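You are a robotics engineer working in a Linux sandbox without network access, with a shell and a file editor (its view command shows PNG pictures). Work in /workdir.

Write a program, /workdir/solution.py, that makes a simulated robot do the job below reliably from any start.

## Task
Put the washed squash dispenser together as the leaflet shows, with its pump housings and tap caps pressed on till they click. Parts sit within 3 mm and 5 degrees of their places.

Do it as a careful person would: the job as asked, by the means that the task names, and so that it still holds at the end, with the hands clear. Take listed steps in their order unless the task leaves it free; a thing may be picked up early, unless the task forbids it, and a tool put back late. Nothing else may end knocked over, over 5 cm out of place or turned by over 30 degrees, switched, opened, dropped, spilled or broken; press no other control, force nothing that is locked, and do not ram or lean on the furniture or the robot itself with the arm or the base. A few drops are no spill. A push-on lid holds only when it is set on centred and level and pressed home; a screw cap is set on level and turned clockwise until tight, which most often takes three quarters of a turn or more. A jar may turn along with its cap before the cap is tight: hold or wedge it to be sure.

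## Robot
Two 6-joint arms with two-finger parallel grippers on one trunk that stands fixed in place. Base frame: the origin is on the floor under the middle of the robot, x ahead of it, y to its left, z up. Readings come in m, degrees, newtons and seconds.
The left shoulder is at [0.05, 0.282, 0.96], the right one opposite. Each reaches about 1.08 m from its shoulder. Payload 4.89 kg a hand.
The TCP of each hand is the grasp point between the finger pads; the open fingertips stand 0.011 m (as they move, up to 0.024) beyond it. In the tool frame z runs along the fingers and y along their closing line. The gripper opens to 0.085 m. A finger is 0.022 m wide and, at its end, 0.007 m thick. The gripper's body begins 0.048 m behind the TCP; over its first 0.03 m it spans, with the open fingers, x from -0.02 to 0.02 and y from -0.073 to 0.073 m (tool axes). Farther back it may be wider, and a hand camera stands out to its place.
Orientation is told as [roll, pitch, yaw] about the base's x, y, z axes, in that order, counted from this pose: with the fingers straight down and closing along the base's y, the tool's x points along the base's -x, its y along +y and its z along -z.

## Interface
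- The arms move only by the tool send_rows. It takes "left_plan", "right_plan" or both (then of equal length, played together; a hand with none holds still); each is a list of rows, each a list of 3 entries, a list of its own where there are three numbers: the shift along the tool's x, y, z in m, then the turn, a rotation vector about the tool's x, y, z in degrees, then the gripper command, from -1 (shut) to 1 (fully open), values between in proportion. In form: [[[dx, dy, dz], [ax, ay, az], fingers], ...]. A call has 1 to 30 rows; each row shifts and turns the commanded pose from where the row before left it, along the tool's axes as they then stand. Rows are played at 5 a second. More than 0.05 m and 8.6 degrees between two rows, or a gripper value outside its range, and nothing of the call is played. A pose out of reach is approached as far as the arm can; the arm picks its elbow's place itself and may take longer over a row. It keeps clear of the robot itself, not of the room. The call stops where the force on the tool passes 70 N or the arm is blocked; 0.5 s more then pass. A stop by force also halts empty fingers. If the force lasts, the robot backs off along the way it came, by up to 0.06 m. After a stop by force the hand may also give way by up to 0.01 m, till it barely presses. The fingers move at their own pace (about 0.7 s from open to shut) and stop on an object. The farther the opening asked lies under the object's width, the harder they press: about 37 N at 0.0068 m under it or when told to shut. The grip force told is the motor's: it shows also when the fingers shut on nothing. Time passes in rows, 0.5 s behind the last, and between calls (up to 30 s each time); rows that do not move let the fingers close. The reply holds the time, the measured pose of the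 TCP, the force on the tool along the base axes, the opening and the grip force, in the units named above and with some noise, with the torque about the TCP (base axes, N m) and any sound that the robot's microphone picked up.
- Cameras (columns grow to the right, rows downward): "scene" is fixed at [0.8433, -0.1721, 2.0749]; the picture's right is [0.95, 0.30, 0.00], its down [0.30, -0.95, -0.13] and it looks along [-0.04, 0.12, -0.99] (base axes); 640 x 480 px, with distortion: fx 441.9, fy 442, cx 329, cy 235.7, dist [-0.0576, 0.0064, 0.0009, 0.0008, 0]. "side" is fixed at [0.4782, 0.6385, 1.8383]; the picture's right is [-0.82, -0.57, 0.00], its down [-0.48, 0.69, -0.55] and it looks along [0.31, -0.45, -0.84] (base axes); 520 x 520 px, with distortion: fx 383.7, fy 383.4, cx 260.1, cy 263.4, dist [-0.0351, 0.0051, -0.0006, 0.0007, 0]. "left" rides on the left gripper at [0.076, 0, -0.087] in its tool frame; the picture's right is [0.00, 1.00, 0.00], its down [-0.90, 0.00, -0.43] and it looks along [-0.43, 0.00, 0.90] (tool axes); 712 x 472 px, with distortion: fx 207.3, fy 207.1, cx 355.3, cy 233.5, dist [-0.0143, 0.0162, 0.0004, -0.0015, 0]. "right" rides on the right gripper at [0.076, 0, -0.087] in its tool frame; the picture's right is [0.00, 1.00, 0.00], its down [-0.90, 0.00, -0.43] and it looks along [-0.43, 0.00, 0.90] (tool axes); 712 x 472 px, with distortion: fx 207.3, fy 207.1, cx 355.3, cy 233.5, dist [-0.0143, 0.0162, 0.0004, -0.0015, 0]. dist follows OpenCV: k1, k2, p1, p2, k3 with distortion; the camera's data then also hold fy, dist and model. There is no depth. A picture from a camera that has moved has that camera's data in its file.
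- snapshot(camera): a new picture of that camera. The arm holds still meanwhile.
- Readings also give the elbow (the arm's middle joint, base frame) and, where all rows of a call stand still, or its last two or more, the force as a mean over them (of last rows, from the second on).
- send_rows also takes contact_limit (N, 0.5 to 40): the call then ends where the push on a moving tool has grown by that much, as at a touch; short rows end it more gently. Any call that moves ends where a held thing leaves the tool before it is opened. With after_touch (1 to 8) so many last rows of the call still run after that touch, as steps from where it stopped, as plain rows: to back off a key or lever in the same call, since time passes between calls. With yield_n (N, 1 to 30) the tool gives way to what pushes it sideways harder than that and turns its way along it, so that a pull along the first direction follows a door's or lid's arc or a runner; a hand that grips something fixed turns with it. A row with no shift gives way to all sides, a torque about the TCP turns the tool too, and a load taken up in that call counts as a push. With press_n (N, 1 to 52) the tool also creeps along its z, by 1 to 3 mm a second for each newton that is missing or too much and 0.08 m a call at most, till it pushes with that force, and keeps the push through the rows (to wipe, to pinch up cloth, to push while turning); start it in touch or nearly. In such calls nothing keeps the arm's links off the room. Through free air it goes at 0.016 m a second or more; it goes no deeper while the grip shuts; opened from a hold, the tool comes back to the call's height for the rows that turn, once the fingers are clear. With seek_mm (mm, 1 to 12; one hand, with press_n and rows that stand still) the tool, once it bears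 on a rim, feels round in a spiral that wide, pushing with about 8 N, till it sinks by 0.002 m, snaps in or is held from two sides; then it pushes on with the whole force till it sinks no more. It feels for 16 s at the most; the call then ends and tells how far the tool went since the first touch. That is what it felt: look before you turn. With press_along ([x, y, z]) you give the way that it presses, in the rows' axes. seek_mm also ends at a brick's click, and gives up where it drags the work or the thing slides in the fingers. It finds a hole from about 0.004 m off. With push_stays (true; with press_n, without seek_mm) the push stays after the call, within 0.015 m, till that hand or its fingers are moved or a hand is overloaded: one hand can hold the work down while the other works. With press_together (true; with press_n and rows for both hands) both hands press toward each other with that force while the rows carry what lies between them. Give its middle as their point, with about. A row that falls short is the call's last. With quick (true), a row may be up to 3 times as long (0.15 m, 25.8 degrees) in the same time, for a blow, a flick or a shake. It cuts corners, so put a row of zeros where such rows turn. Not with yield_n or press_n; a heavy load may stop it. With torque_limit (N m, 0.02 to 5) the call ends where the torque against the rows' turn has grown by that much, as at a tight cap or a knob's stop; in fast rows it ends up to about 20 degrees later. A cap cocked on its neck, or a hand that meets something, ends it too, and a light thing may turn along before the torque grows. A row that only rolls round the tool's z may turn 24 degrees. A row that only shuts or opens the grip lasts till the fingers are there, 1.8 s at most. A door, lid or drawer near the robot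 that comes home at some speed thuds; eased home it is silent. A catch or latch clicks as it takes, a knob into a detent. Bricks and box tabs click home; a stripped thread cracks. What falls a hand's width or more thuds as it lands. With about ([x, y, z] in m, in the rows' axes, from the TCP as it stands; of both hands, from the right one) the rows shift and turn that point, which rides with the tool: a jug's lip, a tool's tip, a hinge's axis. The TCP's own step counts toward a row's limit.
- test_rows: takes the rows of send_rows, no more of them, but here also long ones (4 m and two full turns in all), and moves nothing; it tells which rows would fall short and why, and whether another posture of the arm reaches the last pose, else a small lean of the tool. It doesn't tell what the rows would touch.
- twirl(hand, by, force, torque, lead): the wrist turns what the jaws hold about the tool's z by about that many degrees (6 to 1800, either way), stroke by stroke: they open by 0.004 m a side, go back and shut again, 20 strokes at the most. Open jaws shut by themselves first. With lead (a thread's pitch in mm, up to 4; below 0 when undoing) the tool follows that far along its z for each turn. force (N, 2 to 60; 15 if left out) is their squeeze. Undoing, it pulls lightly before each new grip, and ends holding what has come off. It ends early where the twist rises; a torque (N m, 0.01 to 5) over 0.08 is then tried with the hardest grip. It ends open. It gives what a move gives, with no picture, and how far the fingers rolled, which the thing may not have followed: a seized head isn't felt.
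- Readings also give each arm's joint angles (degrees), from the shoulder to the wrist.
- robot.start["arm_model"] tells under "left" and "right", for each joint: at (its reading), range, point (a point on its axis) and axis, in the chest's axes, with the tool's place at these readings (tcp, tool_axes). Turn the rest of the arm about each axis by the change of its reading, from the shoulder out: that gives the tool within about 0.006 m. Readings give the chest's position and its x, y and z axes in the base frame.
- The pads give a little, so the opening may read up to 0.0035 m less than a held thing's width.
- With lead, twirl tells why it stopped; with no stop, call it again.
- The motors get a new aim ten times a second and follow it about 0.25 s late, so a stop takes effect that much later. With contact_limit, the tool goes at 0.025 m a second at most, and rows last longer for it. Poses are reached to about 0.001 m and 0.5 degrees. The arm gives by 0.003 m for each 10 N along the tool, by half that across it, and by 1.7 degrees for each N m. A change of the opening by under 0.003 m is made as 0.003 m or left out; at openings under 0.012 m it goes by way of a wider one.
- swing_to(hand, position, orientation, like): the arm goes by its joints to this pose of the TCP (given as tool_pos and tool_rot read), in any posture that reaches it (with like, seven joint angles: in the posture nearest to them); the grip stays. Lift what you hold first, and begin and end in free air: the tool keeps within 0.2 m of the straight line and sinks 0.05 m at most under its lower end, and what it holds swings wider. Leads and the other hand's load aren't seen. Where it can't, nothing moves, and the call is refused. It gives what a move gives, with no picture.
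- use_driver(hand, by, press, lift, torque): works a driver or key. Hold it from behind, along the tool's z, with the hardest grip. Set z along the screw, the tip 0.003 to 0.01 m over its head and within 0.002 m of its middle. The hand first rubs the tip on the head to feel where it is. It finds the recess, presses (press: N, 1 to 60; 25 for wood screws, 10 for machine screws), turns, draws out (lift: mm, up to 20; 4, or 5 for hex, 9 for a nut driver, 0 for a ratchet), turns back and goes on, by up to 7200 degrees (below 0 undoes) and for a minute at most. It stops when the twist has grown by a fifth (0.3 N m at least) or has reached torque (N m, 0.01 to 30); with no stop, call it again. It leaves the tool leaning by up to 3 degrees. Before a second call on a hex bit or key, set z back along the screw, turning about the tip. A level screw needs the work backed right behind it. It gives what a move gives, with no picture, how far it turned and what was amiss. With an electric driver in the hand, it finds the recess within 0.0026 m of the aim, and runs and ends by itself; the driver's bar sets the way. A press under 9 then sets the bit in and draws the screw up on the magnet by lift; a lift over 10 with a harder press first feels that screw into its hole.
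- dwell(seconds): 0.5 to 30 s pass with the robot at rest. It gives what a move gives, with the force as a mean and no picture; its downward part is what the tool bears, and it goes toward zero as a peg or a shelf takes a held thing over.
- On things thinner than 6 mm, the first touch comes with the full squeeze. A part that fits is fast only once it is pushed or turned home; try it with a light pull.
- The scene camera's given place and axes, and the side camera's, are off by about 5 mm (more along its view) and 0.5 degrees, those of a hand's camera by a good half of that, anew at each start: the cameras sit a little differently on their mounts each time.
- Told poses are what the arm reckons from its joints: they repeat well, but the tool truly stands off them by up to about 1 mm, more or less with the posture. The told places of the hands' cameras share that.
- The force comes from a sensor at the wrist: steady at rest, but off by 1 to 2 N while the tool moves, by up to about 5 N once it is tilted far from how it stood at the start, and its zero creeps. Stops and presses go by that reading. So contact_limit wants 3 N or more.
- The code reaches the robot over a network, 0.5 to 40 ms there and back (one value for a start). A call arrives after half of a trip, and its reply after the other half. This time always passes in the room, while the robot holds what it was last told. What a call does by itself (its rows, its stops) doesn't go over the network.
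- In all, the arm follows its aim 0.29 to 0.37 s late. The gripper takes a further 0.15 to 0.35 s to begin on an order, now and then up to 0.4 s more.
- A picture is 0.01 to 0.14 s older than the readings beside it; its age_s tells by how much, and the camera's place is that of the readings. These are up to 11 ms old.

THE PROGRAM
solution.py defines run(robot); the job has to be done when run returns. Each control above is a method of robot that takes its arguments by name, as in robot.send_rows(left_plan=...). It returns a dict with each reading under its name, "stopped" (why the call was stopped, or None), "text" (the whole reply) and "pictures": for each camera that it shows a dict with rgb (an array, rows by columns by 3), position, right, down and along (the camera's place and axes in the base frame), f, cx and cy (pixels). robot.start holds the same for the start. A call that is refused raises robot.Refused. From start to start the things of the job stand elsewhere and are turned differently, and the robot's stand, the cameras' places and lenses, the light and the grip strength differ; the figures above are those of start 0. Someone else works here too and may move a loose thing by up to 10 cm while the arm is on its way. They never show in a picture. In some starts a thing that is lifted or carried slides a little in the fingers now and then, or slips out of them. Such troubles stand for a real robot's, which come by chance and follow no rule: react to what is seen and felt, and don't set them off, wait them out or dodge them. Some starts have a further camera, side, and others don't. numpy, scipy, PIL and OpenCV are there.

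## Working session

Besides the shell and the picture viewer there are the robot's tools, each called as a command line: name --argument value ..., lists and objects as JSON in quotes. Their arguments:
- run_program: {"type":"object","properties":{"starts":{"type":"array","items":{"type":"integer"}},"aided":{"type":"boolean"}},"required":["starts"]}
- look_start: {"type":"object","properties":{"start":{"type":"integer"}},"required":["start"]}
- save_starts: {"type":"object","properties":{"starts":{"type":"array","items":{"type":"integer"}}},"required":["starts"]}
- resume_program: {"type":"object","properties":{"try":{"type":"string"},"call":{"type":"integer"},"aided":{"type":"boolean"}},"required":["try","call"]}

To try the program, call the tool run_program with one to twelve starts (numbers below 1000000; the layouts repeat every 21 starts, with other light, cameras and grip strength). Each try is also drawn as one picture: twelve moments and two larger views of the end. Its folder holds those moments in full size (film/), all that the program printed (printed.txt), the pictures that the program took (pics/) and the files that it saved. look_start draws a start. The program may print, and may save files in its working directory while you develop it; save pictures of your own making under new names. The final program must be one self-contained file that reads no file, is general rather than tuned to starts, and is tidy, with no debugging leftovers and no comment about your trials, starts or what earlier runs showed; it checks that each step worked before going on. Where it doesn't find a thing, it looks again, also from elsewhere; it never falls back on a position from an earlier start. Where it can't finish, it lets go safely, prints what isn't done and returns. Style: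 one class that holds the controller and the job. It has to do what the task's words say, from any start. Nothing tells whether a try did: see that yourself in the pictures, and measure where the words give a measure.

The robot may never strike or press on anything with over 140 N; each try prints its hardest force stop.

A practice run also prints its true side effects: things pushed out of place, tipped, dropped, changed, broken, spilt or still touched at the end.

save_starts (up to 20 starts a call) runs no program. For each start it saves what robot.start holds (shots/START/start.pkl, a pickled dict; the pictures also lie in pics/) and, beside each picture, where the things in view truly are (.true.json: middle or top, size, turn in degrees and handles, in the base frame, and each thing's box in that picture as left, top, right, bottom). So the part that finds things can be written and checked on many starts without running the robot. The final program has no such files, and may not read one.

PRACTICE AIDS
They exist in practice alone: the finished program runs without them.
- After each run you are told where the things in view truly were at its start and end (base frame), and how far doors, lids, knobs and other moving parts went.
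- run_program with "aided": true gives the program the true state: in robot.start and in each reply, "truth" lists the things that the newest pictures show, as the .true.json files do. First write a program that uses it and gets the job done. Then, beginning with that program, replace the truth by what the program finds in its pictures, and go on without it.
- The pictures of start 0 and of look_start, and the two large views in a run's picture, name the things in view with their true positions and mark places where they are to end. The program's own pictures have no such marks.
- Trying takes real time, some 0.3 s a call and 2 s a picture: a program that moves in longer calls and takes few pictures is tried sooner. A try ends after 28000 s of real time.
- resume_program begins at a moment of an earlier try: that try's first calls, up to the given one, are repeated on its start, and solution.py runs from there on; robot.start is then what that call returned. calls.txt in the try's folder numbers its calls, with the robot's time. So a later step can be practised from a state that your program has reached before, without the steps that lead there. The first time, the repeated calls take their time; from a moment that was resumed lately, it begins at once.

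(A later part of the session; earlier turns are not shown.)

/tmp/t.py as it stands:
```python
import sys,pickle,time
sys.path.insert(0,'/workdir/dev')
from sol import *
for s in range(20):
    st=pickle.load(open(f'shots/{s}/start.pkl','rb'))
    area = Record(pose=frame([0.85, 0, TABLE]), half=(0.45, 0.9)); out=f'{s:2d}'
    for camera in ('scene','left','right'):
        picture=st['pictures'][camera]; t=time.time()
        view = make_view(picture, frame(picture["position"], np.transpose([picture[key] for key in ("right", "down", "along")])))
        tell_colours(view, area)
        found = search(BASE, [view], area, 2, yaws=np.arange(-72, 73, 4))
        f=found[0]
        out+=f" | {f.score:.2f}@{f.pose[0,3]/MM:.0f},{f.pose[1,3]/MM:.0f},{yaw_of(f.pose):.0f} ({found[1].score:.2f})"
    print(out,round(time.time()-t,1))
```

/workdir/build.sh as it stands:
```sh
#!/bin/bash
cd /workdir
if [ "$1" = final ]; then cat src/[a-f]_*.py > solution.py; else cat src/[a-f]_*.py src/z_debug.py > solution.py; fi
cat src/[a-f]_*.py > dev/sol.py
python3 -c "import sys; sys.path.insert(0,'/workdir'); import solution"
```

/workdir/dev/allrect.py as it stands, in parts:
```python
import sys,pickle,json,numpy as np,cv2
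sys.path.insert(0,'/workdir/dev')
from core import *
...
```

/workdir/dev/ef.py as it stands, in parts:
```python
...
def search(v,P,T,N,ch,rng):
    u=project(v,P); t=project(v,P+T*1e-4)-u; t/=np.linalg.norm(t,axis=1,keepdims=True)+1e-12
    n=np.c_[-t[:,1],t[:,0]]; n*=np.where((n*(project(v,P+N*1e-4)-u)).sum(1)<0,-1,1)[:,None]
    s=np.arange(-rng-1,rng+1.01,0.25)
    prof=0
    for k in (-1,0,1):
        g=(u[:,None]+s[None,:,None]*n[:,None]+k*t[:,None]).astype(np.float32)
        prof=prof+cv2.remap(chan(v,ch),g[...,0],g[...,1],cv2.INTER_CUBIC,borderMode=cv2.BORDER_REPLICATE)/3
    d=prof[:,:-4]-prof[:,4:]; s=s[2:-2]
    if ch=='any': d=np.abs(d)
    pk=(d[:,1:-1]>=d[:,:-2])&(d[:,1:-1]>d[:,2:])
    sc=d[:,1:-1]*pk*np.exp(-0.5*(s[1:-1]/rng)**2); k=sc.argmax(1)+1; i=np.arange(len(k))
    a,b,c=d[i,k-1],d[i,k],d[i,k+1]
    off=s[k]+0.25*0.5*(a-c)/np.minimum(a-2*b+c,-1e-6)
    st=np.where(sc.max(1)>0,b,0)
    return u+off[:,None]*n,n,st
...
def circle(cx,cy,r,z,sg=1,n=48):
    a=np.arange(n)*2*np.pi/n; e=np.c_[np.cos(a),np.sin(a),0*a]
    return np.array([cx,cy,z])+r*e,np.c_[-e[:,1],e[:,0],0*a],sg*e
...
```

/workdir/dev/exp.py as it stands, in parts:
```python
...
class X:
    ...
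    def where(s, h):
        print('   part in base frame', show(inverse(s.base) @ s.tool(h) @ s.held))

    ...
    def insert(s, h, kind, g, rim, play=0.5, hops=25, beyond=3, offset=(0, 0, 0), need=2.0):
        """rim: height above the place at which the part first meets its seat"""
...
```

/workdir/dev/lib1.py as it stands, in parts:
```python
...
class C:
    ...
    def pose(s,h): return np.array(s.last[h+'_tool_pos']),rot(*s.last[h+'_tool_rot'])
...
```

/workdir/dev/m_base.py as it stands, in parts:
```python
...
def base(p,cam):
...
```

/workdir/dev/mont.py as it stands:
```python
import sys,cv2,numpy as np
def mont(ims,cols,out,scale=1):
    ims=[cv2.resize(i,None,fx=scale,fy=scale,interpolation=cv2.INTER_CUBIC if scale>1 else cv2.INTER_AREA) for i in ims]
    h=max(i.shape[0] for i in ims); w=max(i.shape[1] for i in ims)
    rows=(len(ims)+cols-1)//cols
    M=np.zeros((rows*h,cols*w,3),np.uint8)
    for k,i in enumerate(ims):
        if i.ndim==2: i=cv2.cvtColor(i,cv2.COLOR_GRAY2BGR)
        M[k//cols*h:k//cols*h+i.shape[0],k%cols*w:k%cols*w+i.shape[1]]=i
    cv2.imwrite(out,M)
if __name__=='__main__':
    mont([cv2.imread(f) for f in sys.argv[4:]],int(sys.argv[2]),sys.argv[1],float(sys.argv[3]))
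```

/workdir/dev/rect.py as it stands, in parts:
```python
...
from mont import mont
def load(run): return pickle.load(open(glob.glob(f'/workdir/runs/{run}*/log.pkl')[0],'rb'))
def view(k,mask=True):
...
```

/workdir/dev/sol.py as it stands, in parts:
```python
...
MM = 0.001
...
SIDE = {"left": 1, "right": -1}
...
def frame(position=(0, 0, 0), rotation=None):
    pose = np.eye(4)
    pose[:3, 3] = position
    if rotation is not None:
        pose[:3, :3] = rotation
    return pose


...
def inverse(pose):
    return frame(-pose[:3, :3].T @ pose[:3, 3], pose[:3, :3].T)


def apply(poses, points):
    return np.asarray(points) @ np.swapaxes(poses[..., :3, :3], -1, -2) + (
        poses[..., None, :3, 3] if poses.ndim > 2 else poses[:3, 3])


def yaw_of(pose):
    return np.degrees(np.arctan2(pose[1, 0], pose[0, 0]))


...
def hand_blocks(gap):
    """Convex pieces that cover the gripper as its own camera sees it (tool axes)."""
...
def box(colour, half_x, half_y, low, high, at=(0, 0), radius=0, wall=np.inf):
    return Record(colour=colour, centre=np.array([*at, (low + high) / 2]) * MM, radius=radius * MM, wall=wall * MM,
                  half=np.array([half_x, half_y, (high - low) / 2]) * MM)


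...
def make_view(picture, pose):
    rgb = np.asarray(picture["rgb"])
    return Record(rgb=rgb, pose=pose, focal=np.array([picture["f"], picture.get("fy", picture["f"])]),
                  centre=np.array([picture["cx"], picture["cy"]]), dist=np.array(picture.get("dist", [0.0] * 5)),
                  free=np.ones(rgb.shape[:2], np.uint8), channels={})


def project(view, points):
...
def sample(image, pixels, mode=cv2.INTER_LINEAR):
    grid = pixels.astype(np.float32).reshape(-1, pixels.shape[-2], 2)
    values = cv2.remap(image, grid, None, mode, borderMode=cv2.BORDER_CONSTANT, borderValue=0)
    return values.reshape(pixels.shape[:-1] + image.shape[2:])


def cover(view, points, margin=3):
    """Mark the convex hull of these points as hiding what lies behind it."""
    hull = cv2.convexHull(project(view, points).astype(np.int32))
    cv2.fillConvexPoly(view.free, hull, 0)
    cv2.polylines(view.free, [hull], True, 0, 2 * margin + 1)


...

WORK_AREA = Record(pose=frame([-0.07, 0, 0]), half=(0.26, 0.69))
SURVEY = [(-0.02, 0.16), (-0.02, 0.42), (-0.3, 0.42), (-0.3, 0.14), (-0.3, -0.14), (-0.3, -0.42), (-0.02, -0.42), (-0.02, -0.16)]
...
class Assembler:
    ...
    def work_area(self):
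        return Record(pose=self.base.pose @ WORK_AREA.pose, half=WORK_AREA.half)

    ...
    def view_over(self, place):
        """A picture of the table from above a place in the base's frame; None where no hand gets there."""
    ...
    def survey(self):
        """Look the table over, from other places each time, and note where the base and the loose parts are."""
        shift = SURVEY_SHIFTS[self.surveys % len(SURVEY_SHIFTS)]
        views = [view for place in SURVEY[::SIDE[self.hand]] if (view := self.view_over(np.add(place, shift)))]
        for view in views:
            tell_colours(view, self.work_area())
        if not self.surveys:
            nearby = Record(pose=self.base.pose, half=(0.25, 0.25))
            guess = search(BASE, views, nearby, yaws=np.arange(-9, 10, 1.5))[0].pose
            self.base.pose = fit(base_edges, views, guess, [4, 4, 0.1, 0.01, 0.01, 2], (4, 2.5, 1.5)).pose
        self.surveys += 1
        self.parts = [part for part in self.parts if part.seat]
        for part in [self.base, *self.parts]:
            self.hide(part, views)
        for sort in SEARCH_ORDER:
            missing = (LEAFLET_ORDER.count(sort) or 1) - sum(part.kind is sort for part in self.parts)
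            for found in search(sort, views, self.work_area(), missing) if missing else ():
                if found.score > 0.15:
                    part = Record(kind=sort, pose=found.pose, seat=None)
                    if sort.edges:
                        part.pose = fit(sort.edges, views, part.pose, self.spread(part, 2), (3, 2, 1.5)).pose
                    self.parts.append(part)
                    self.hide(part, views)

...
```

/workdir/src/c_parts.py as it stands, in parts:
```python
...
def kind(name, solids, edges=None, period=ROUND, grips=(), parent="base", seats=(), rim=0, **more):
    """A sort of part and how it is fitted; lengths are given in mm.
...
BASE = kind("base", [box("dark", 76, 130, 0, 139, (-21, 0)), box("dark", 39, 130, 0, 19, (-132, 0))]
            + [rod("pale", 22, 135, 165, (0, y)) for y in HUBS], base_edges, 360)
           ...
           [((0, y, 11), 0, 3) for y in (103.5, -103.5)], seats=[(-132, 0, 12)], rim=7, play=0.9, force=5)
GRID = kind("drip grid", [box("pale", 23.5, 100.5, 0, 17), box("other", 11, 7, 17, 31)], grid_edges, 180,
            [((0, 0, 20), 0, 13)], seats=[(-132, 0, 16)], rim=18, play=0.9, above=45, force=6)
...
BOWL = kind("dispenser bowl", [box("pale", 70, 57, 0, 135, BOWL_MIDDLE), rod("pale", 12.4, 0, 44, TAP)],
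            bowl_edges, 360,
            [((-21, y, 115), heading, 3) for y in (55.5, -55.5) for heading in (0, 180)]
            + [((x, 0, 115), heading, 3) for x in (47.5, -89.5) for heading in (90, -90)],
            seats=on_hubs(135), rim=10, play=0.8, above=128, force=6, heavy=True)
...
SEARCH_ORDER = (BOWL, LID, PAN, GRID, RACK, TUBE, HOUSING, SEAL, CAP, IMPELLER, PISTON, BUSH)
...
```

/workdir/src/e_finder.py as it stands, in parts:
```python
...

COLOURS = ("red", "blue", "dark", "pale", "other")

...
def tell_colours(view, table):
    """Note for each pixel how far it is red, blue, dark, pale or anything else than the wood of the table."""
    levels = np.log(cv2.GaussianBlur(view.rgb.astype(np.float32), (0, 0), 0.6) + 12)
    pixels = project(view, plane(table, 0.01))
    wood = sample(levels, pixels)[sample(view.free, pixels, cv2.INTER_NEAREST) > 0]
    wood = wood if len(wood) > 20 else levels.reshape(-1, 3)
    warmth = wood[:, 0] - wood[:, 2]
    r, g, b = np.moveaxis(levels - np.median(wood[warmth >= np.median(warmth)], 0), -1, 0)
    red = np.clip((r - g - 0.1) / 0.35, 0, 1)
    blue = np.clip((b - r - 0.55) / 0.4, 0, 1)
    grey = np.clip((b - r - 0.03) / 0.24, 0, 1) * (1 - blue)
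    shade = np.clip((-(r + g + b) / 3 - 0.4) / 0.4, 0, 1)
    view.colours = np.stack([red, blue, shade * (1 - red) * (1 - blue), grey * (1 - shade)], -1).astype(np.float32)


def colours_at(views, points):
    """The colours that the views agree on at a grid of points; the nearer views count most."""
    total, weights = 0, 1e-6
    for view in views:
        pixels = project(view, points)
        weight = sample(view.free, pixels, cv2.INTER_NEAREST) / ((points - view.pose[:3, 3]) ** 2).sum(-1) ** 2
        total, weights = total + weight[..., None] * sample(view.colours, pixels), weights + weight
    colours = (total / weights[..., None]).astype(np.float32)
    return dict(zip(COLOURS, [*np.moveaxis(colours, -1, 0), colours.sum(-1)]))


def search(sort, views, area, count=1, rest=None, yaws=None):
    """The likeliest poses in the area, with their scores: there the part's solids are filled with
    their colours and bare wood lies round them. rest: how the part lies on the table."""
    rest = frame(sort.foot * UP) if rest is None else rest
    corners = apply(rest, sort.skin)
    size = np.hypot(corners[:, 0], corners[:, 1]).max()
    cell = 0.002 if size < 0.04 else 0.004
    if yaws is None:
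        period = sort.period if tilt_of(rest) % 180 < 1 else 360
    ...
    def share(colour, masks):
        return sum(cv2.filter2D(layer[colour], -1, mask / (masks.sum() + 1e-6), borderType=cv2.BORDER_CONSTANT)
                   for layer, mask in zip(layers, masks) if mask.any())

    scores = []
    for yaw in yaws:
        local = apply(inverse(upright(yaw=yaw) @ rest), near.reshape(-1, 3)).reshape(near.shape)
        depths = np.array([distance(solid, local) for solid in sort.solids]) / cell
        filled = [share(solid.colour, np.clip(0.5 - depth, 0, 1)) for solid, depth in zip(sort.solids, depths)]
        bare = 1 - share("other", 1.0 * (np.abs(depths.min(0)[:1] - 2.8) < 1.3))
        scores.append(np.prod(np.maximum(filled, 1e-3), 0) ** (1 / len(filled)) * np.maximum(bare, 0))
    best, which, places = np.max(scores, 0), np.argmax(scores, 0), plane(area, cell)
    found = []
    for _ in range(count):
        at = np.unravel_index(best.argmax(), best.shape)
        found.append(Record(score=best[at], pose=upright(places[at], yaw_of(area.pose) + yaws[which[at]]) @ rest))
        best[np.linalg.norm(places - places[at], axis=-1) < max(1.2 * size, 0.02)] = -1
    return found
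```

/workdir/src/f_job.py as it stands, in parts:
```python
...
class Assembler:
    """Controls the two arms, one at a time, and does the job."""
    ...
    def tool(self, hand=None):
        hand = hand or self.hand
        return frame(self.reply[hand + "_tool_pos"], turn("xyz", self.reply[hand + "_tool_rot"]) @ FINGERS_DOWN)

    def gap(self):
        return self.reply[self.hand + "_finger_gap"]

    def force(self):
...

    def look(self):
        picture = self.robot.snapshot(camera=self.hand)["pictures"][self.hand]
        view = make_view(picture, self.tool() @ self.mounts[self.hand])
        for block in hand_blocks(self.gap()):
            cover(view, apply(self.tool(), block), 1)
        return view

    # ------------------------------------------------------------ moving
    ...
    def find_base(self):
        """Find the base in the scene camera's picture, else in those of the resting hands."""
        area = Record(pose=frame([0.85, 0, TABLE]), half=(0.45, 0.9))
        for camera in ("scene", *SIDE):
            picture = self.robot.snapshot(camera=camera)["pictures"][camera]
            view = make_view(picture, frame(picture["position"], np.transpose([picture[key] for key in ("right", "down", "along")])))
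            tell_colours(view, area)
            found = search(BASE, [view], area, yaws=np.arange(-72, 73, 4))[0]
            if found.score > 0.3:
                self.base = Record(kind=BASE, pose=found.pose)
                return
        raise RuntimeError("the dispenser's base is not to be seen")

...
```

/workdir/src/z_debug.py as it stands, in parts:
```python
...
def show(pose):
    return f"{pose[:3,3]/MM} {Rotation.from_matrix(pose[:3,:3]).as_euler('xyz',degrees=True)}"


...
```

View /tmp/m.png

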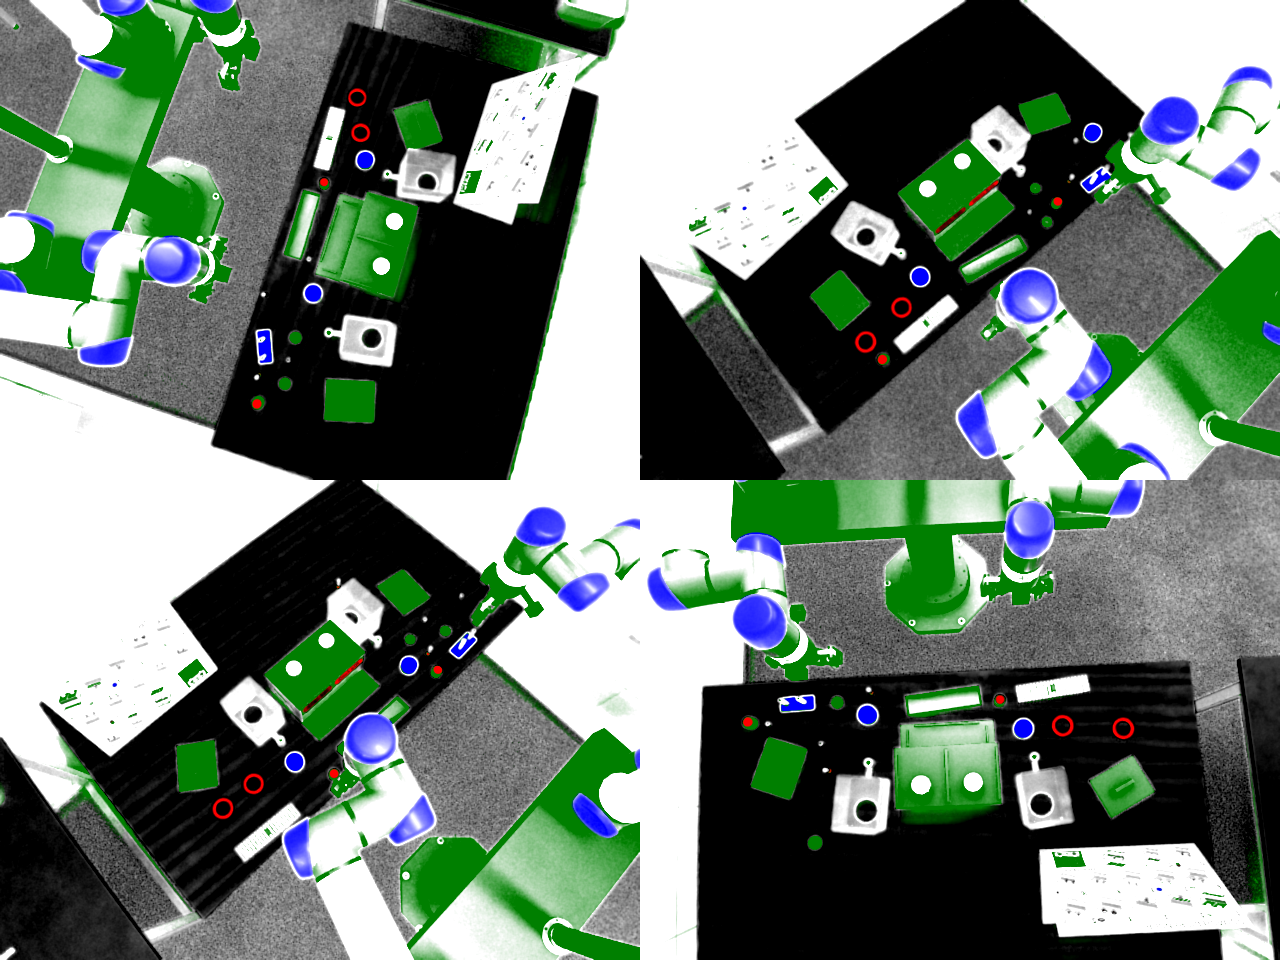

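```bash
cd /workdir; python3 - <<'E'
s=open('src/e_finder.py').read()
s=s.replace('''    shade = np.clip((-(r + g + b) / 3 - 0.4) / 0.4, 0, 1)
    view.colours = np.stack([red, blue, shade * (1 - red) * (1 - blue), grey * (1 - shade)], -1).astype(np.float32)
''','''    dim, black = (np.clip((-(r + g + b) / 3 - start) / 0.35, 0, 1) for start in (0.15, 0.5))
    dark = np.maximum(dim * grey, black * (1 - red) * (1 - blue))
    view.colours = np.stack([red, blue, dark, grey * (1 - black)], -1).astype(np.float32)
''')
s=s.replace("colours.sum(-1)]))","np.minimum(colours.sum(-1), 1)]))")
s=s.replace("np.prod(np.maximum(filled, 1e-3), 0) ** (1 / len(filled)) * np.maximum(bare, 0)","np.min(filled, 0) * bare")
open('src/e_finder.py','w').write(s)
s=open('src/f_job.py').read()
s=s.replace('''        for camera in ("scene", *SIDE):
            picture = self.robot.snapshot(camera=camera)["pictures"][camera]
            view = make_view(picture, frame(picture["position"], np.transpose([picture[key] for key in ("right", "down", "along")])))
            tell_colours(view, area)
            found = search(BASE, [view], area, yaws=np.arange(-72, 73, 4))[0]
            if found.score > 0.3:
''','''        for cameras in (["scene"], SIDE):
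            views = [self.look(camera) for camera in cameras]
            for view in views:
                tell_colours(view, area)
            found = search(BASE, views, area, yaws=np.arange(-72, 73, 4))[0]
            if found.score > 0.25:
''')
s=s.replace('''    def gap(self):
        return self.reply[self.hand + "_finger_gap"]
''','''    def gap(self, hand=None):
        return self.reply[(hand or self.hand) + "_finger_gap"]
''')
s=s.replace('''    def look(self):
        picture = self.robot.snapshot(camera=self.hand)["pictures"][self.hand]
        view = make_view(picture, self.tool() @ self.mounts[self.hand])
        for block in hand_blocks(self.gap()):
            cover(view, apply(self.tool(), block), 1)
        return view
''','''    def look(self, camera=None):
        """A new view, by default from the working hand, without what the gripper hides."""
        camera = camera or self.hand
        picture = self.robot.snapshot(camera=camera)["pictures"][camera]
        if camera not in SIDE:
            return make_view(picture, frame(picture["position"], np.transpose([picture[key] for key in ("right", "down", "along")])))
        view = make_view(picture, self.tool(camera) @ self.mounts[camera])
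        for block in hand_blocks(self.gap(camera)):
            cover(view, apply(self.tool(camera), block), 1)
        return view
''')
open('src/f_job.py','w').write(s)
s=open('src/z_debug.py').read()
s=s.replace('''    def look(self):
        o =''','''    def look(self, camera=None):
        if camera: return Assembler.look(self, camera)
        o =''')
open('src/z_debug.py','w').write(s)
E
./build.sh; sed -i "s/for camera in ('scene','left','right')/for camera in ('scene',)/" /tmp/t.py; python3 /tmp/t.py
```

```text
 0 | 0.53@952,0,0 (0.23) 1.3
 1 | 0.51@900,8,0 (0.29) 1.2
 2 | 0.49@900,108,0 (0.20) 1.2
 3 | 0.48@900,0,0 (0.25) 1.2
 4 | 0.41@900,-8,0 (0.31) 1.3
 5 | 0.45@904,-44,0 (0.29) 1.2
 6 | 0.48@888,0,0 (0.37) 1.3
 7 | 0.54@908,0,0 (0.32) 1.3
 8 | 0.56@908,56,0 (0.27) 1.3
 9 | 0.50@900,4,0 (0.41) 1.2
10 | 0.48@888,0,0 (0.30) 1.2
11 | 0.47@900,4,0 (0.23) 1.2
12 | 0.49@900,-4,0 (0.23) 1.3
13 | 0.45@892,52,0 (0.28) 1.2
14 | 0.52@748,-516,-44 (0.19) 1.2
15 | 0.48@892,-4,0 (0.30) 1.2
16 | 0.48@916,-60,0 (0.28) 1.2
17 | 0.49@900,0,0 (0.25) 1.3
18 | 0.49@896,-48,0 (0.23) 1.2
19 | 0.47@896,52,-4 (0.22) 1.2
```

```bash
cd /workdir; sed -i 's/({found\[1\].score:.2f})/({found[1].score:.2f}@{found[1].pose[0,3]\/MM:.0f},{found[1].pose[1,3]\/MM:.0f},{yaw_of(found[1].pose):.0f})/' /tmp/t.py; python3 /tmp/t.py | awk '{print $1,$3,$4}' | paste - -
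```

```text
0 0.53@952,0,0 (0.23@500,-176,-28)	1 0.51@900,8,0 (0.29@524,-112,-8)
2 0.49@900,108,0 (0.20@564,-328,68)	3 0.48@900,0,0 (0.25@1208,676,-72)
4 0.41@900,-8,0 (0.31@1208,696,-72)	5 0.45@904,-44,0 (0.29@780,-772,0)
6 0.48@888,0,0 (0.37@728,840,72)	7 0.54@908,0,0 (0.32@1192,696,-72)
8 0.56@908,56,0 (0.27@516,72,16)	9 0.50@900,4,0 (0.41@1188,704,-72)
10 0.48@888,0,0 (0.30@552,-532,24)	11 0.47@900,4,0 (0.23@536,-328,72)
12 0.49@900,-4,0 (0.23@608,-572,36)	13 0.45@892,52,0 (0.28@508,744,-72)
14 0.52@748,-516,-44 (0.19@580,80,-52)	15 0.48@892,-4,0 (0.30@680,-540,40)
16 0.48@916,-60,0 (0.28@564,-540,4)	17 0.49@900,0,0 (0.25@1192,716,-72)
18 0.49@896,-48,0 (0.23@536,-884,-72)	19 0.47@896,52,-4 (0.22@1228,756,-40)
```

run_program --starts '[1,5,14,6]' --aided true

```text
start 1: the program ran to its end; ended at 43 s after 21 calls; force stops 0; side effects: none; picture: runs/016_start1/film.png
truly, at the start (base frame, m): drip pan middle [0.673, -0.039, 0.751], turned -90.0 degrees; drip grid middle [0.641, 0.301, 0.755], turned -88.0 degrees; bowl seal middle [0.778, 0.461, 0.745], turned -85.0 degrees; pump bush middle [0.639, -0.183, 0.747], turned 30.0 degrees; impeller middle [0.862, -0.373, 0.746], turned -60.0 degrees; spray tube middle [0.664, -0.334, 0.777], turned -113.0 degrees; dispenser bowl middle [0.879, 0.233, 0.808], turned -85.0 degrees; tap piston middle [0.725, -0.261, 0.762], turned -66.0 degrees; bowl lid middle [0.983, 0.433, 0.755], turned 35.0 degrees; bowl seal middle [0.67, 0.526, 0.745], turned -129.0 degrees; pump bush middle [0.62, -0.222, 0.747], turned 120.0 degrees; impeller middle [0.775, -0.33, 0.746], turned -154.0 degrees; spray tube middle [0.645, -0.381, 0.777], turned -113.0 degrees; dispenser bowl middle [1.044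, -0.243, 0.808], turned 93.0 degrees; tap piston middle [0.658, -0.248, 0.762], turned 110.0 degrees; bowl lid middle [0.909, -0.522, 0.755], turned -169.0 degrees
truly, at the end (base frame, m): drip pan middle [0.673, -0.039, 0.751], turned -90.0 degrees; drip grid middle [0.641, 0.301, 0.755], turned -88.0 degrees; bowl seal middle [0.778, 0.461, 0.745], turned -85.0 degrees; pump bush middle [0.639, -0.183, 0.747], turned 30.0 degrees; impeller middle [0.862, -0.373, 0.746], turned -60.0 degrees; spray tube middle [0.664, -0.334, 0.777], turned -113.0 degrees; dispenser bowl middle [0.879, 0.233, 0.808], turned -85.0 degrees; tap piston middle [0.725, -0.261, 0.762], turned -66.0 degrees; bowl lid middle [0.983, 0.433, 0.755], turned 35.0 degrees; bowl seal middle [0.67, 0.526, 0.745], turned -129.0 degrees; pump bush middle [0.62, -0.222, 0.747], turned 120.0 degrees; impeller middle [0.775, -0.33, 0.746], turned -154.0 degrees; spray tube middle [0.645, -0.381, 0.777], turned -113.0 degrees; dispenser bowl middle [1.044, -0.243, 0.808], turned 93.0 degrees; tap piston middle [0.658, -0.248, 0.762], turned 110.0 degrees; bowl lid middle [0.909, -0.522, 0.755], turned -169.0 degrees
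  search base 0.48@900,8,0 0.28@520,-60,24 1.9s
  search base 0.25@826,-146,0 0.14@838,170,9 0.5s
  search dispenser bowl 0.51@543,-584,89 0.48@941,-704,89 0.48@540,-780,-92 2.9s
  search bowl lid 0.94@909,-524,103 0.76@984,435,128 0.69@792,59,91 1.2s
  search drip pan 0.51@752,24,88 0.40@942,-56,146 1.5s
  search drip grid 0.80@641,302,4 0.57@852,-770,-1 1.5s
  search rack 0.63@656,-354,158 0.42@707,201,41 0.6s
  search spray tube 0.81@489,-827,-1 0.68@511,-828,-1 0.67@489,-805,-1 1.3s
  search pump housing 0.38@711,193,-1 0.20@741,184,-1 0.18@718,162,-1 0.8s
  search bowl seal 0.82@778,461,-1 0.64@670,525,-1 0.15@718,529,-1 0.4s
  search tap cap 0.39@689,105,-1 0.36@638,-450,-1 0.20@846,62,-1 0.4s
  search impeller 0.79@862,-375,-1 0.72@777,-331,-1 0.46@743,74,-1 0.4s
  search tap piston 0.16@867,1,-1 0.09@868,21,-1 0.09@862,60,-1 0.4s
  search pump bush 0.85@639,-184,-1 0.84@621,-224,-1 0.55@866,-835,-1 0.4s

start 5: the program ran to its end; ended at 44 s after 21 calls; force stops 0; side effects: none; picture: runs/016_start5/film.png
truly, at the start (base frame, m): drip pan middle [0.64, -0.088, 0.751], turned -90.0 degrees; drip grid middle [0.635, 0.366, 0.755], turned -94.0 degrees; bowl seal middle [0.769, 0.308, 0.745], turned 135.0 degrees; pump bush middle [0.791, -0.459, 0.747], turned -74.0 degrees; impeller middle [0.775, -0.372, 0.746], turned -114.0 degrees; spray tube middle [0.64, -0.459, 0.777], turned -88.0 degrees; dispenser bowl middle [0.887, 0.168, 0.808], turned -88.0 degrees; tap piston middle [0.7, -0.377, 0.762], turned 146.0 degrees; bowl lid middle [0.925, 0.395, 0.755], turned 55.0 degrees; bowl seal middle [0.776, 0.418, 0.745], turned -91.0 degrees; pump bush middle [0.767, -0.621, 0.747], turned 141.0 degrees; impeller middle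 [0.716, -0.48, 0.746], turned 100.0 degrees; spray tube middle [0.642, -0.509, 0.777], turned -88.0 degrees; dispenser bowl middle [0.919, -0.277, 0.808], turned -91.0 degrees; tap piston middle [1.083, -0.342, 0.762], turned -142.0 degrees; bowl lid middle [0.914, -0.488, 0.755], turned 84.0 degrees
truly, at the end (base frame, m): drip pan middle [0.64, -0.088, 0.751], turned -90.0 degrees; drip grid middle [0.635, 0.366, 0.755], turned -94.0 degrees; bowl seal middle [0.769, 0.308, 0.745], turned 135.0 degrees; pump bush middle [0.791, -0.459, 0.747], turned -74.0 degrees; impeller middle [0.775, -0.372, 0.746], turned -114.0 degrees; spray tube middle [0.64, -0.459, 0.777], turned -88.0 degrees; dispenser bowl middle [0.887, 0.168, 0.808], turned -88.0 degrees; tap piston middle [0.7, -0.377, 0.762], turned 146.0 degrees; bowl lid middle [0.925, 0.395, 0.755], turned 55.0 degrees; bowl seal middle [0.776, 0.418, 0.745], turned -91.0 degrees; pump bush middle [0.767, -0.621, 0.747], turned 141.0 degrees; impeller middle [0.716, -0.48, 0.746], turned 100.0 degrees; spray tube middle [0.642, -0.509, 0.777], turned -88.0 degrees; dispenser bowl middle [0.919, -0.277, 0.808], turned -91.0 degrees; tap piston middle [1.083, -0.342, 0.762], turned -142.0 degrees; bowl lid middle [0.914, -0.488, 0.755], turned 84.0 degrees
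  search base 0.45@904,-44,0 0.23@1208,680,-40 1.9s
  search base 0.31@898,-66,0 0.04@1070,126,-9 0.5s
  search dispenser bowl 0.50@611,-706,163 0.47@919,-710,163 0.44@967,-278,-0 2.8s
  search bowl lid 0.93@919,-490,172 0.93@927,394,148 0.44@623,-126,98 1.3s
  search drip pan 0.84@643,-90,-0 0.33@639,42,5 1.6s
  search drip grid 0.82@635,366,178 0.51@979,-246,89 1.2s
  search rack 0.68@643,-482,-0 0.47@715,-294,-0 0.3s
  search spray tube 0.86@1080,-749,-0 0.71@758,-748,-0 0.69@848,-748,-0 0.9s
  search pump housing 0.48@713,-294,-0 0.40@731,178,-0 0.22@711,-326,-0 0.8s
  search bowl seal 0.80@769,308,-0 0.78@776,418,-0 0.15@749,264,-0 0.4s
  search tap cap 0.46@639,-344,-0 0.41@625,120,-0 0.03@629,-362,-0 0.4s
  search impeller 0.81@717,-482,-0 0.78@777,-374,-0 0.27@917,78,-0 0.4s
  search tap piston 0.29@1083,-343,-0 0.28@701,-378,-0 0.10@697,-358,-0 0.9s
  search pump bush 0.76@846,-750,-0 0.76@776,-750,-0 0.74@708,-750,-0 0.8s

start 14: the program ran to its end; ended at 42 s after 21 calls; force stops 0; side effects: none; picture: runs/016_start14/film.png
truly, at the start (base frame, m): drip pan middle [0.569, -0.352, 0.751], turned -143.0 degrees; drip grid middle [0.765, -0.13, 0.755], turned -132.0 degrees; bowl seal middle [1.001, -0.1, 0.745], turned 95.0 degrees; pump bush middle [0.395, -0.533, 0.747], turned 175.0 degrees; impeller middle [0.321, -0.564, 0.746], turned -3.0 degrees; spray tube middle [0.292, -0.681, 0.777], turned -124.0 degrees; dispenser bowl middle [0.925, -0.39, 0.808], turned -132.0 degrees; tap piston middle [0.237, -0.651, 0.762], turned 113.0 degrees; bowl lid middle [1.058, -0.264, 0.755], turned 11.0 degrees; bowl seal middle [0.91, -0.169, 0.745], turned -165.0 degrees; pump bush middle [0.333, -0.818, 0.747], turned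 -9.0 degrees; impeller middle [0.355, -0.75, 0.746], turned 47.0 degrees; spray tube middle [0.265, -0.723, 0.777], turned -124.0 degrees; dispenser bowl middle [0.579, -0.688, 0.808], turned -136.0 degrees; tap piston middle [0.411, -0.572, 0.762], turned 94.0 degrees; bowl lid middle [0.464, -0.797, 0.755], turned -129.0 degrees
truly, at the end (base frame, m): drip pan middle [0.569, -0.352, 0.751], turned -143.0 degrees; drip grid middle [0.765, -0.13, 0.755], turned -132.0 degrees; bowl seal middle [1.001, -0.1, 0.745], turned 95.0 degrees; pump bush middle [0.395, -0.533, 0.747], turned 175.0 degrees; impeller middle [0.321, -0.564, 0.746], turned -3.0 degrees; spray tube middle [0.292, -0.681, 0.777], turned -124.0 degrees; dispenser bowl middle [0.925, -0.39, 0.808], turned -132.0 degrees; tap piston middle [0.237, -0.651, 0.762], turned 113.0 degrees; bowl lid middle [1.058, -0.264, 0.755], turned 11.0 degrees; bowl seal middle [0.91, -0.169, 0.745], turned -165.0 degrees; pump bush middle [0.333, -0.818, 0.747], turned -9.0 degrees; impeller middle [0.355, -0.75, 0.746], turned 47.0 degrees; spray tube middle [0.265, -0.723, 0.777], turned -124.0 degrees; dispenser bowl middle [0.579, -0.688, 0.808], turned -136.0 degrees; tap piston middle [0.411, -0.572, 0.762], turned 94.0 degrees; bowl lid middle [0.464, -0.797, 0.755], turned -129.0 degrees
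  search base 0.52@748,-516,-44 0.22@528,-288,72 1.2s
  search base 0.28@651,-625,-44 0.25@834,-441,-47 0.3s
  search dispenser bowl 0.58@-7,-879,-119 0.56@308,-1164,-45 0.43@962,-415,-41 1.4s
  search bowl lid 0.86@1060,-265,103 0.80@462,-799,-39 0.71@721,-407,134 0.7s
  search drip pan 0.86@571,-354,129 0.47@724,-450,45 1.3s
  search drip grid 0.73@765,-130,-45 0.57@197,-997,44 1.3s
  search rack 0.62@278,-700,-34 0.48@383,-635,-13 0.6s
  search spray tube 0.67@68,-748,-45 0.62@237,-654,-45 0.61@199,-1132,-45 0.8s
  search pump housing 0.48@384,-628,-45 0.40@783,-294,-45 0.30@806,-316,-45 0.7s
  search bowl seal 0.84@910,-169,-45 0.83@1001,-99,-45 0.16@903,-216,-45 1.0s
  search tap cap 0.45@469,-545,-45 0.45@719,-264,-45 0.15@488,-540,-45 1.0s
  search impeller 0.85@322,-566,-45 0.74@355,-751,-45 0.48@750,-648,-45 1.1s
  search tap piston 0.36@413,-567,-45 0.06@851,-378,-45 0.06@433,-564,-45 0.9s
  search pump bush 0.80@395,-534,-45 0.73@332,-819,-45 0.70@37,-787,-45 1.4s

start 6: the program ran to its end; ended at 43 s after 21 calls; force stops 0; side effects: none; picture: runs/016_start6/film.png
truly, at the start (base frame, m): drip pan middle [0.658, 0.015, 0.751], turned -93.0 degrees; drip grid middle [0.644, 0.251, 0.755], turned -81.0 degrees; bowl seal middle [0.688, 0.499, 0.745], turned 7.0 degrees; pump bush middle [0.595, 0.094, 0.747], turned 178.0 degrees; impeller middle [0.821, -0.262, 0.746], turned -170.0 degrees; spray tube middle [0.677, -0.418, 0.777], turned -98.0 degrees; dispenser bowl middle [0.858, 0.276, 0.808], turned 169.0 degrees; tap piston middle [0.746, -0.356, 0.762], turned -65.0 degrees; bowl lid middle [0.907, 0.479, 0.755], turned 111.0 degrees; bowl seal middle [1.043, 0.28, 0.745], turned 145.0 degrees; pump bush middle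 [0.63, -0.12, 0.747], turned -35.0 degrees; impeller middle [0.675, -0.286, 0.746], turned 155.0 degrees; spray tube middle [0.67, -0.468, 0.777], turned -98.0 degrees; dispenser bowl middle [0.981, -0.216, 0.808], turned -93.0 degrees; tap piston middle [0.628, -0.245, 0.762], turned -165.0 degrees; bowl lid middle [0.976, -0.39, 0.755], turned 174.0 degrees
truly, at the end (base frame, m): drip pan middle [0.658, 0.015, 0.751], turned -93.0 degrees; drip grid middle [0.644, 0.251, 0.755], turned -81.0 degrees; bowl seal middle [0.688, 0.499, 0.745], turned 7.0 degrees; pump bush middle [0.595, 0.094, 0.747], turned 178.0 degrees; impeller middle [0.821, -0.262, 0.746], turned -170.0 degrees; spray tube middle [0.677, -0.418, 0.777], turned -98.0 degrees; dispenser bowl middle [0.858, 0.276, 0.808], turned 169.0 degrees; tap piston middle [0.746, -0.356, 0.762], turned -65.0 degrees; bowl lid middle [0.907, 0.479, 0.755], turned 111.0 degrees; bowl seal middle [1.043, 0.28, 0.745], turned 145.0 degrees; pump bush middle [0.63, -0.12, 0.747], turned -35.0 degrees; impeller middle [0.675, -0.286, 0.746], turned 155.0 degrees; spray tube middle [0.67, -0.468, 0.777], turned -98.0 degrees; dispenser bowl middle [0.981, -0.216, 0.808], turned -93.0 degrees; tap piston middle [0.628, -0.245, 0.762], turned -165.0 degrees; bowl lid middle [0.976, -0.39, 0.755], turned 174.0 degrees
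  search base 0.47@892,0,0 0.27@1188,696,-72 1.3s
  search base 0.22@798,170,6 0.17@994,-118,0 0.3s
  search dispenser bowl 0.41@455,770,-175 0.41@1020,-229,-8 0.39@875,320,83 1.8s
  search bowl lid 0.93@974,-390,85 0.79@905,479,24 0.56@935,68,98 1.0s
  search drip pan 0.53@659,-22,179 0.44@966,43,5 1.4s
  search drip grid 0.58@880,272,5 0.51@554,-446,5 1.1s
  search rack 0.59@674,-443,176 0.42@706,-182,48 0.6s
  search spray tube 0.67@636,277,5 0.59@921,-210,5 0.55@912,269,5 0.5s
  search pump housing 0.47@706,-184,5 0.19@689,-158,5 0.18@737,-190,5 0.8s
  search bowl seal 0.80@690,499,5 0.15@714,457,5 0.15@668,457,5 1.1s
  search tap cap 0.45@752,-505,5 0.34@733,407,5 0.19@851,24,5 1.0s
  search impeller 0.82@822,-262,5 0.80@676,-288,5 0.45@744,14,5 1.0s
  search tap piston 0.27@746,-355,5 0.15@872,10,5 0.13@629,-238,5 1.2s
  search pump bush 0.70@629,-258,5 0.64@596,92,5 0.56@842,317,5 1.0s
```

```bash
cd /workdir; python3 - <<'E'
s=open('src/e_finder.py').read()
i=s.index('def colours_at'); j=s.index('def search')
s=s[:i]+'''def colours_at(views, points):
    """The colours that the views agree on at a grid of points, where the nearer views count most,
    and how far any view finds bare wood there."""
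    total, weights, bare = 0, 1e-6, 0
    for view in views:
        pixels = project(view, points)
        seen, colours = sample(view.free, pixels, cv2.INTER_NEAREST), sample(view.colours, pixels)
        weight = seen / ((points - view.pose[:3, 3]) ** 2).sum(-1) ** 2
        total, weights = total + weight[..., None] * colours, weights + weight
        bare = np.maximum(bare, seen * (1 - colours.sum(-1)))
    bare = np.where(weights > 1e-3, bare, 0.7)
    return dict(zip(COLOURS, np.float32([*np.moveaxis(total / weights[..., None], -1, 0), bare])))


'''+s[j:]
s=s.replace('"pale", "other")','"pale", "bare")')
s=s.replace('''bare = 1 - share("other", 1.0''','''bare = share("bare", 1.0''')
s=s.replace("cv2.BORDER_CONSTANT)","cv2.BORDER_REPLICATE)")
s=s.replace("for solid, depth in zip(sort.solids, depths)]","for solid, depth in zip(sort.solids, depths) if solid.colour]")
open('src/e_finder.py','w').write(s)
s=open('src/c_parts.py').read()
s=s.replace('box("other", 11','box("", 11')
open('src/c_parts.py','w').write(s)
s=open('src/f_job.py').read()
s=s.replace("half=(0.26, 0.69)","half=(0.26, 0.67)")
s=s.replace('''        views = [view for place in SURVEY[::SIDE[self.hand]] if (view := self.view_over(np.add(place, shift)))]
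''','''        self.take_stock([view for place in SURVEY[::SIDE[self.hand]] if (view := self.view_over(np.add(place, shift)))])

    def take_stock(self, views):
''')
open('src/f_job.py','w').write(s)
E
./build.sh
cat > dev/off.py <<'E'
import sys,pickle,glob,time
sys.path.insert(0,'/workdir/dev')
import sol
from sol import *
from mont import mont
np.set_printoptions(precision=1,suppress=True,linewidth=200)
def load(run): return pickle.load(open(glob.glob(f'/workdir/runs/{run}*/log.pkl')[0],'rb'))
def view(k,mask=True):
    p=dict(k['pic']); p['rgb']=cv2.imdecode(p['rgb'],1)
    v=make_view(p,k['tool']@k['mount'])
    if mask:
        for b in hand_blocks(k['gap']): cover(v,apply(k['tool'],b),1)
    return v
def show(pose): return f"{pose[:3,3]/MM} {Rotation.from_matrix(pose[:3,:3]).as_euler('xyz',degrees=True)}"
def blank(base):
    j=Assembler.__new__(Assembler); j.base=Record(kind=BASE,pose=base.copy()); j.parts=[]; j.load=None; j.surveys=0; j.hand='left'
    return j
def draw(v,edges,pose,s=3,box=None,gamma=0.7):
    pts=[project(v,apply(pose,e[0]*MM)) for e in edges(apply(inverse(pose),v.pose[:3,3])/MM) if len(e[0])]
    P=np.vstack(pts)
    x0,y0=np.maximum(P.min(0)-15,0).astype(int); x1,y1=np.minimum(P.max(0)+15,v.rgb.shape[1::-1]).astype(int)
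    if box: x0,y0,x1,y1=box
    im=cv2.resize(v.rgb[y0:y1,x0:x1,::-1],None,fx=s,fy=s,interpolation=cv2.INTER_CUBIC)
    im=(255*(im/255.)**gamma).astype(np.uint8)
    fr=sample(v.free,P,cv2.INTER_NEAREST)
    for p,f in zip(P,fr): cv2.circle(im,(int((p[0]-x0+.5)*s),int((p[1]-y0+.5)*s)),1,(0,255,0) if f else (255,0,255),-1)
    return im
E
cat > dev/stock.py <<'E'
from off import *
_s=sol.search
def srch(sort,views,area,count=1,*a,**k):
    f=_s(sort,views,area,count+1,*a,**k); out.append(f"{sort.name.split()[-1]} "+'/'.join(f"{x.score:.2f}" for x in f[:count])+f"({f[-1].score:.2f})"); return f[:count]
sol.search=srch
for d in sorted(sum([glob.glob(f'/workdir/runs/{r}*') for r in sys.argv[1:]],[])):
    log=load(d.split('/')[-1]+'/'[:0]) if 0 else pickle.load(open(d+'/log.pkl','rb'))
    ks=[k for k in log if 'view_over' in k['tag']][:8]
    out=[]; j=blank(ks[0]['base']); j.take_stock([view(k) for k in ks])
    truth={(t['name'],tuple(t['centre'])):t for k in ks for t in k['truth'] or []}
    errs=[]
    for t in truth.values():
        c=[(apply(p.pose,[-0.045,0,0] if p.kind is BOWL else [0,0,0]),p) for p in j.parts if p.kind.name==t['name']]
        if not any(t['name']==s.name for s in SEARCH_ORDER): continue
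        e,p=min([(np.hypot(*(x[:2]-t['centre'][:2]))/MM,p) for x,p in c],key=lambda a:a[0],default=(999,None))
        dy=0 if not p or not p.kind.period else (yaw_of(p.pose)-t['yaw']-90+p.kind.period/2)%p.kind.period-p.kind.period/2
        if e>3 or abs(dy)>2: errs.append(f"{t['name']} {e:.0f}mm {dy:.0f}deg")
    print(d.split('/')[-1],show(j.base.pose),len(j.parts),'\n   ',' '.join(out),'\n    ERR' if errs else '',*errs)
E
cd dev; python3 stock.py 016
```

```text
016_start1 [ 841.4 -146.6  740. ] [ 0.  -0.  -7.8] 20 
    base 0.24(0.13) bowl 0.70/0.57(0.40) lid 0.90/0.87(0.66) pan 0.57(0.51) grid 0.87(0.43) rack 0.65(0.46) tube 0.64/0.63(0.63) housing 0.65/0.21(0.20) seal 0.89/0.81(0.20) cap 0.45/0.44(0.15) impeller 0.88/0.80(0.45) piston 0.20/0.13(0.08) bush 0.89/0.63(0.50) 
    ERR drip pan 8mm -6deg pump bush 42mm 0deg spray tube 153mm 0deg tap piston 312mm 0deg spray tube 198mm 0deg tap piston 338mm 0deg
016_start14 [ 743.1 -530.6  739.8] [ -0.   -0.  -45.1] 20 
    base 0.38(0.12) bowl 0.69/0.61(0.54) lid 0.98/0.93(0.42) pan 0.94(0.38) grid 0.77(0.43) rack 0.66(0.54) tube 0.72/0.59(0.57) housing 0.77/0.62(0.25) seal 0.94/0.92(0.17) cap 0.58/0.48(0.09) impeller 0.92/0.89(0.31) piston 0.39/0.06(0.04) bush 0.89/0.85(0.63) 
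    ERR spray tube 62mm 0deg dispenser bowl 49mm -180deg tap piston 192mm 0deg spray tube 75mm 0deg dispenser bowl 55mm -167deg
016_start5 [901.1 -64.4 740. ] [ 0. -0. -0.] 21 
    base 0.38(0.09) bowl 0.74/0.74(0.58) lid 0.98/0.97(0.40) pan 0.90(0.34) grid 0.87(0.45) rack 0.70(0.53) tube 0.72/0.72(0.72) housing 0.73/0.71(0.25) seal 0.93/0.91(0.16) cap 0.58/0.45(0.04) impeller 0.91/0.89(0.30) piston 0.42/0.33(0.09) bush 0.82/0.78(0.50) 
    ERR spray tube 318mm 0deg spray tube 275mm 0deg
016_start6 [884.4  -3.9 740. ] [-0.  -0.  -5.5] 20 
    base 0.20(0.17) bowl 0.75/0.60(0.57) lid 0.98/0.73(0.39) pan 0.87(0.45) grid 0.84(0.45) rack 0.63(0.47) tube 0.72/0.72(0.69) housing 0.71/0.66(0.22) seal 0.94/0.89(0.18) cap 0.61/0.50(0.06) impeller 0.91/0.85(0.48) piston 0.31/0.13(0.05) bush 0.86/0.78(0.71) 
    ERR pump bush 217mm 0deg spray tube 380mm 0deg impeller 3mm 0deg spray tube 353mm 0deg tap piston 162mm 0deg
```

```bash
cd /workdir/dev; cat > /tmp/t3.py <<'E'
import sys; sys.path.insert(0,'/workdir/dev')
from off import *
log=load(sys.argv[1]); ims=[]
for i in map(int,sys.argv[2:]):
    k=log[i]; v=view(k); j=blank(k['base']); tell_colours(v,j.work_area()); c=v.colours
    im=np.stack([c[...,1]+c[...,3],0.5*c[...,2]+c[...,3]*.5,c[...,0]+c[...,3]],-1)
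    im=(np.clip(im,0,1)*255).astype(np.uint8); im[v.free==0]=(60,60,60)
    ims+=[v.rgb[...,::-1],im]
mont(ims,2,'/tmp/m.png',1)
E
python3 /tmp/t3.py 016_start6 0 3 4
```

```text
(no output)
```

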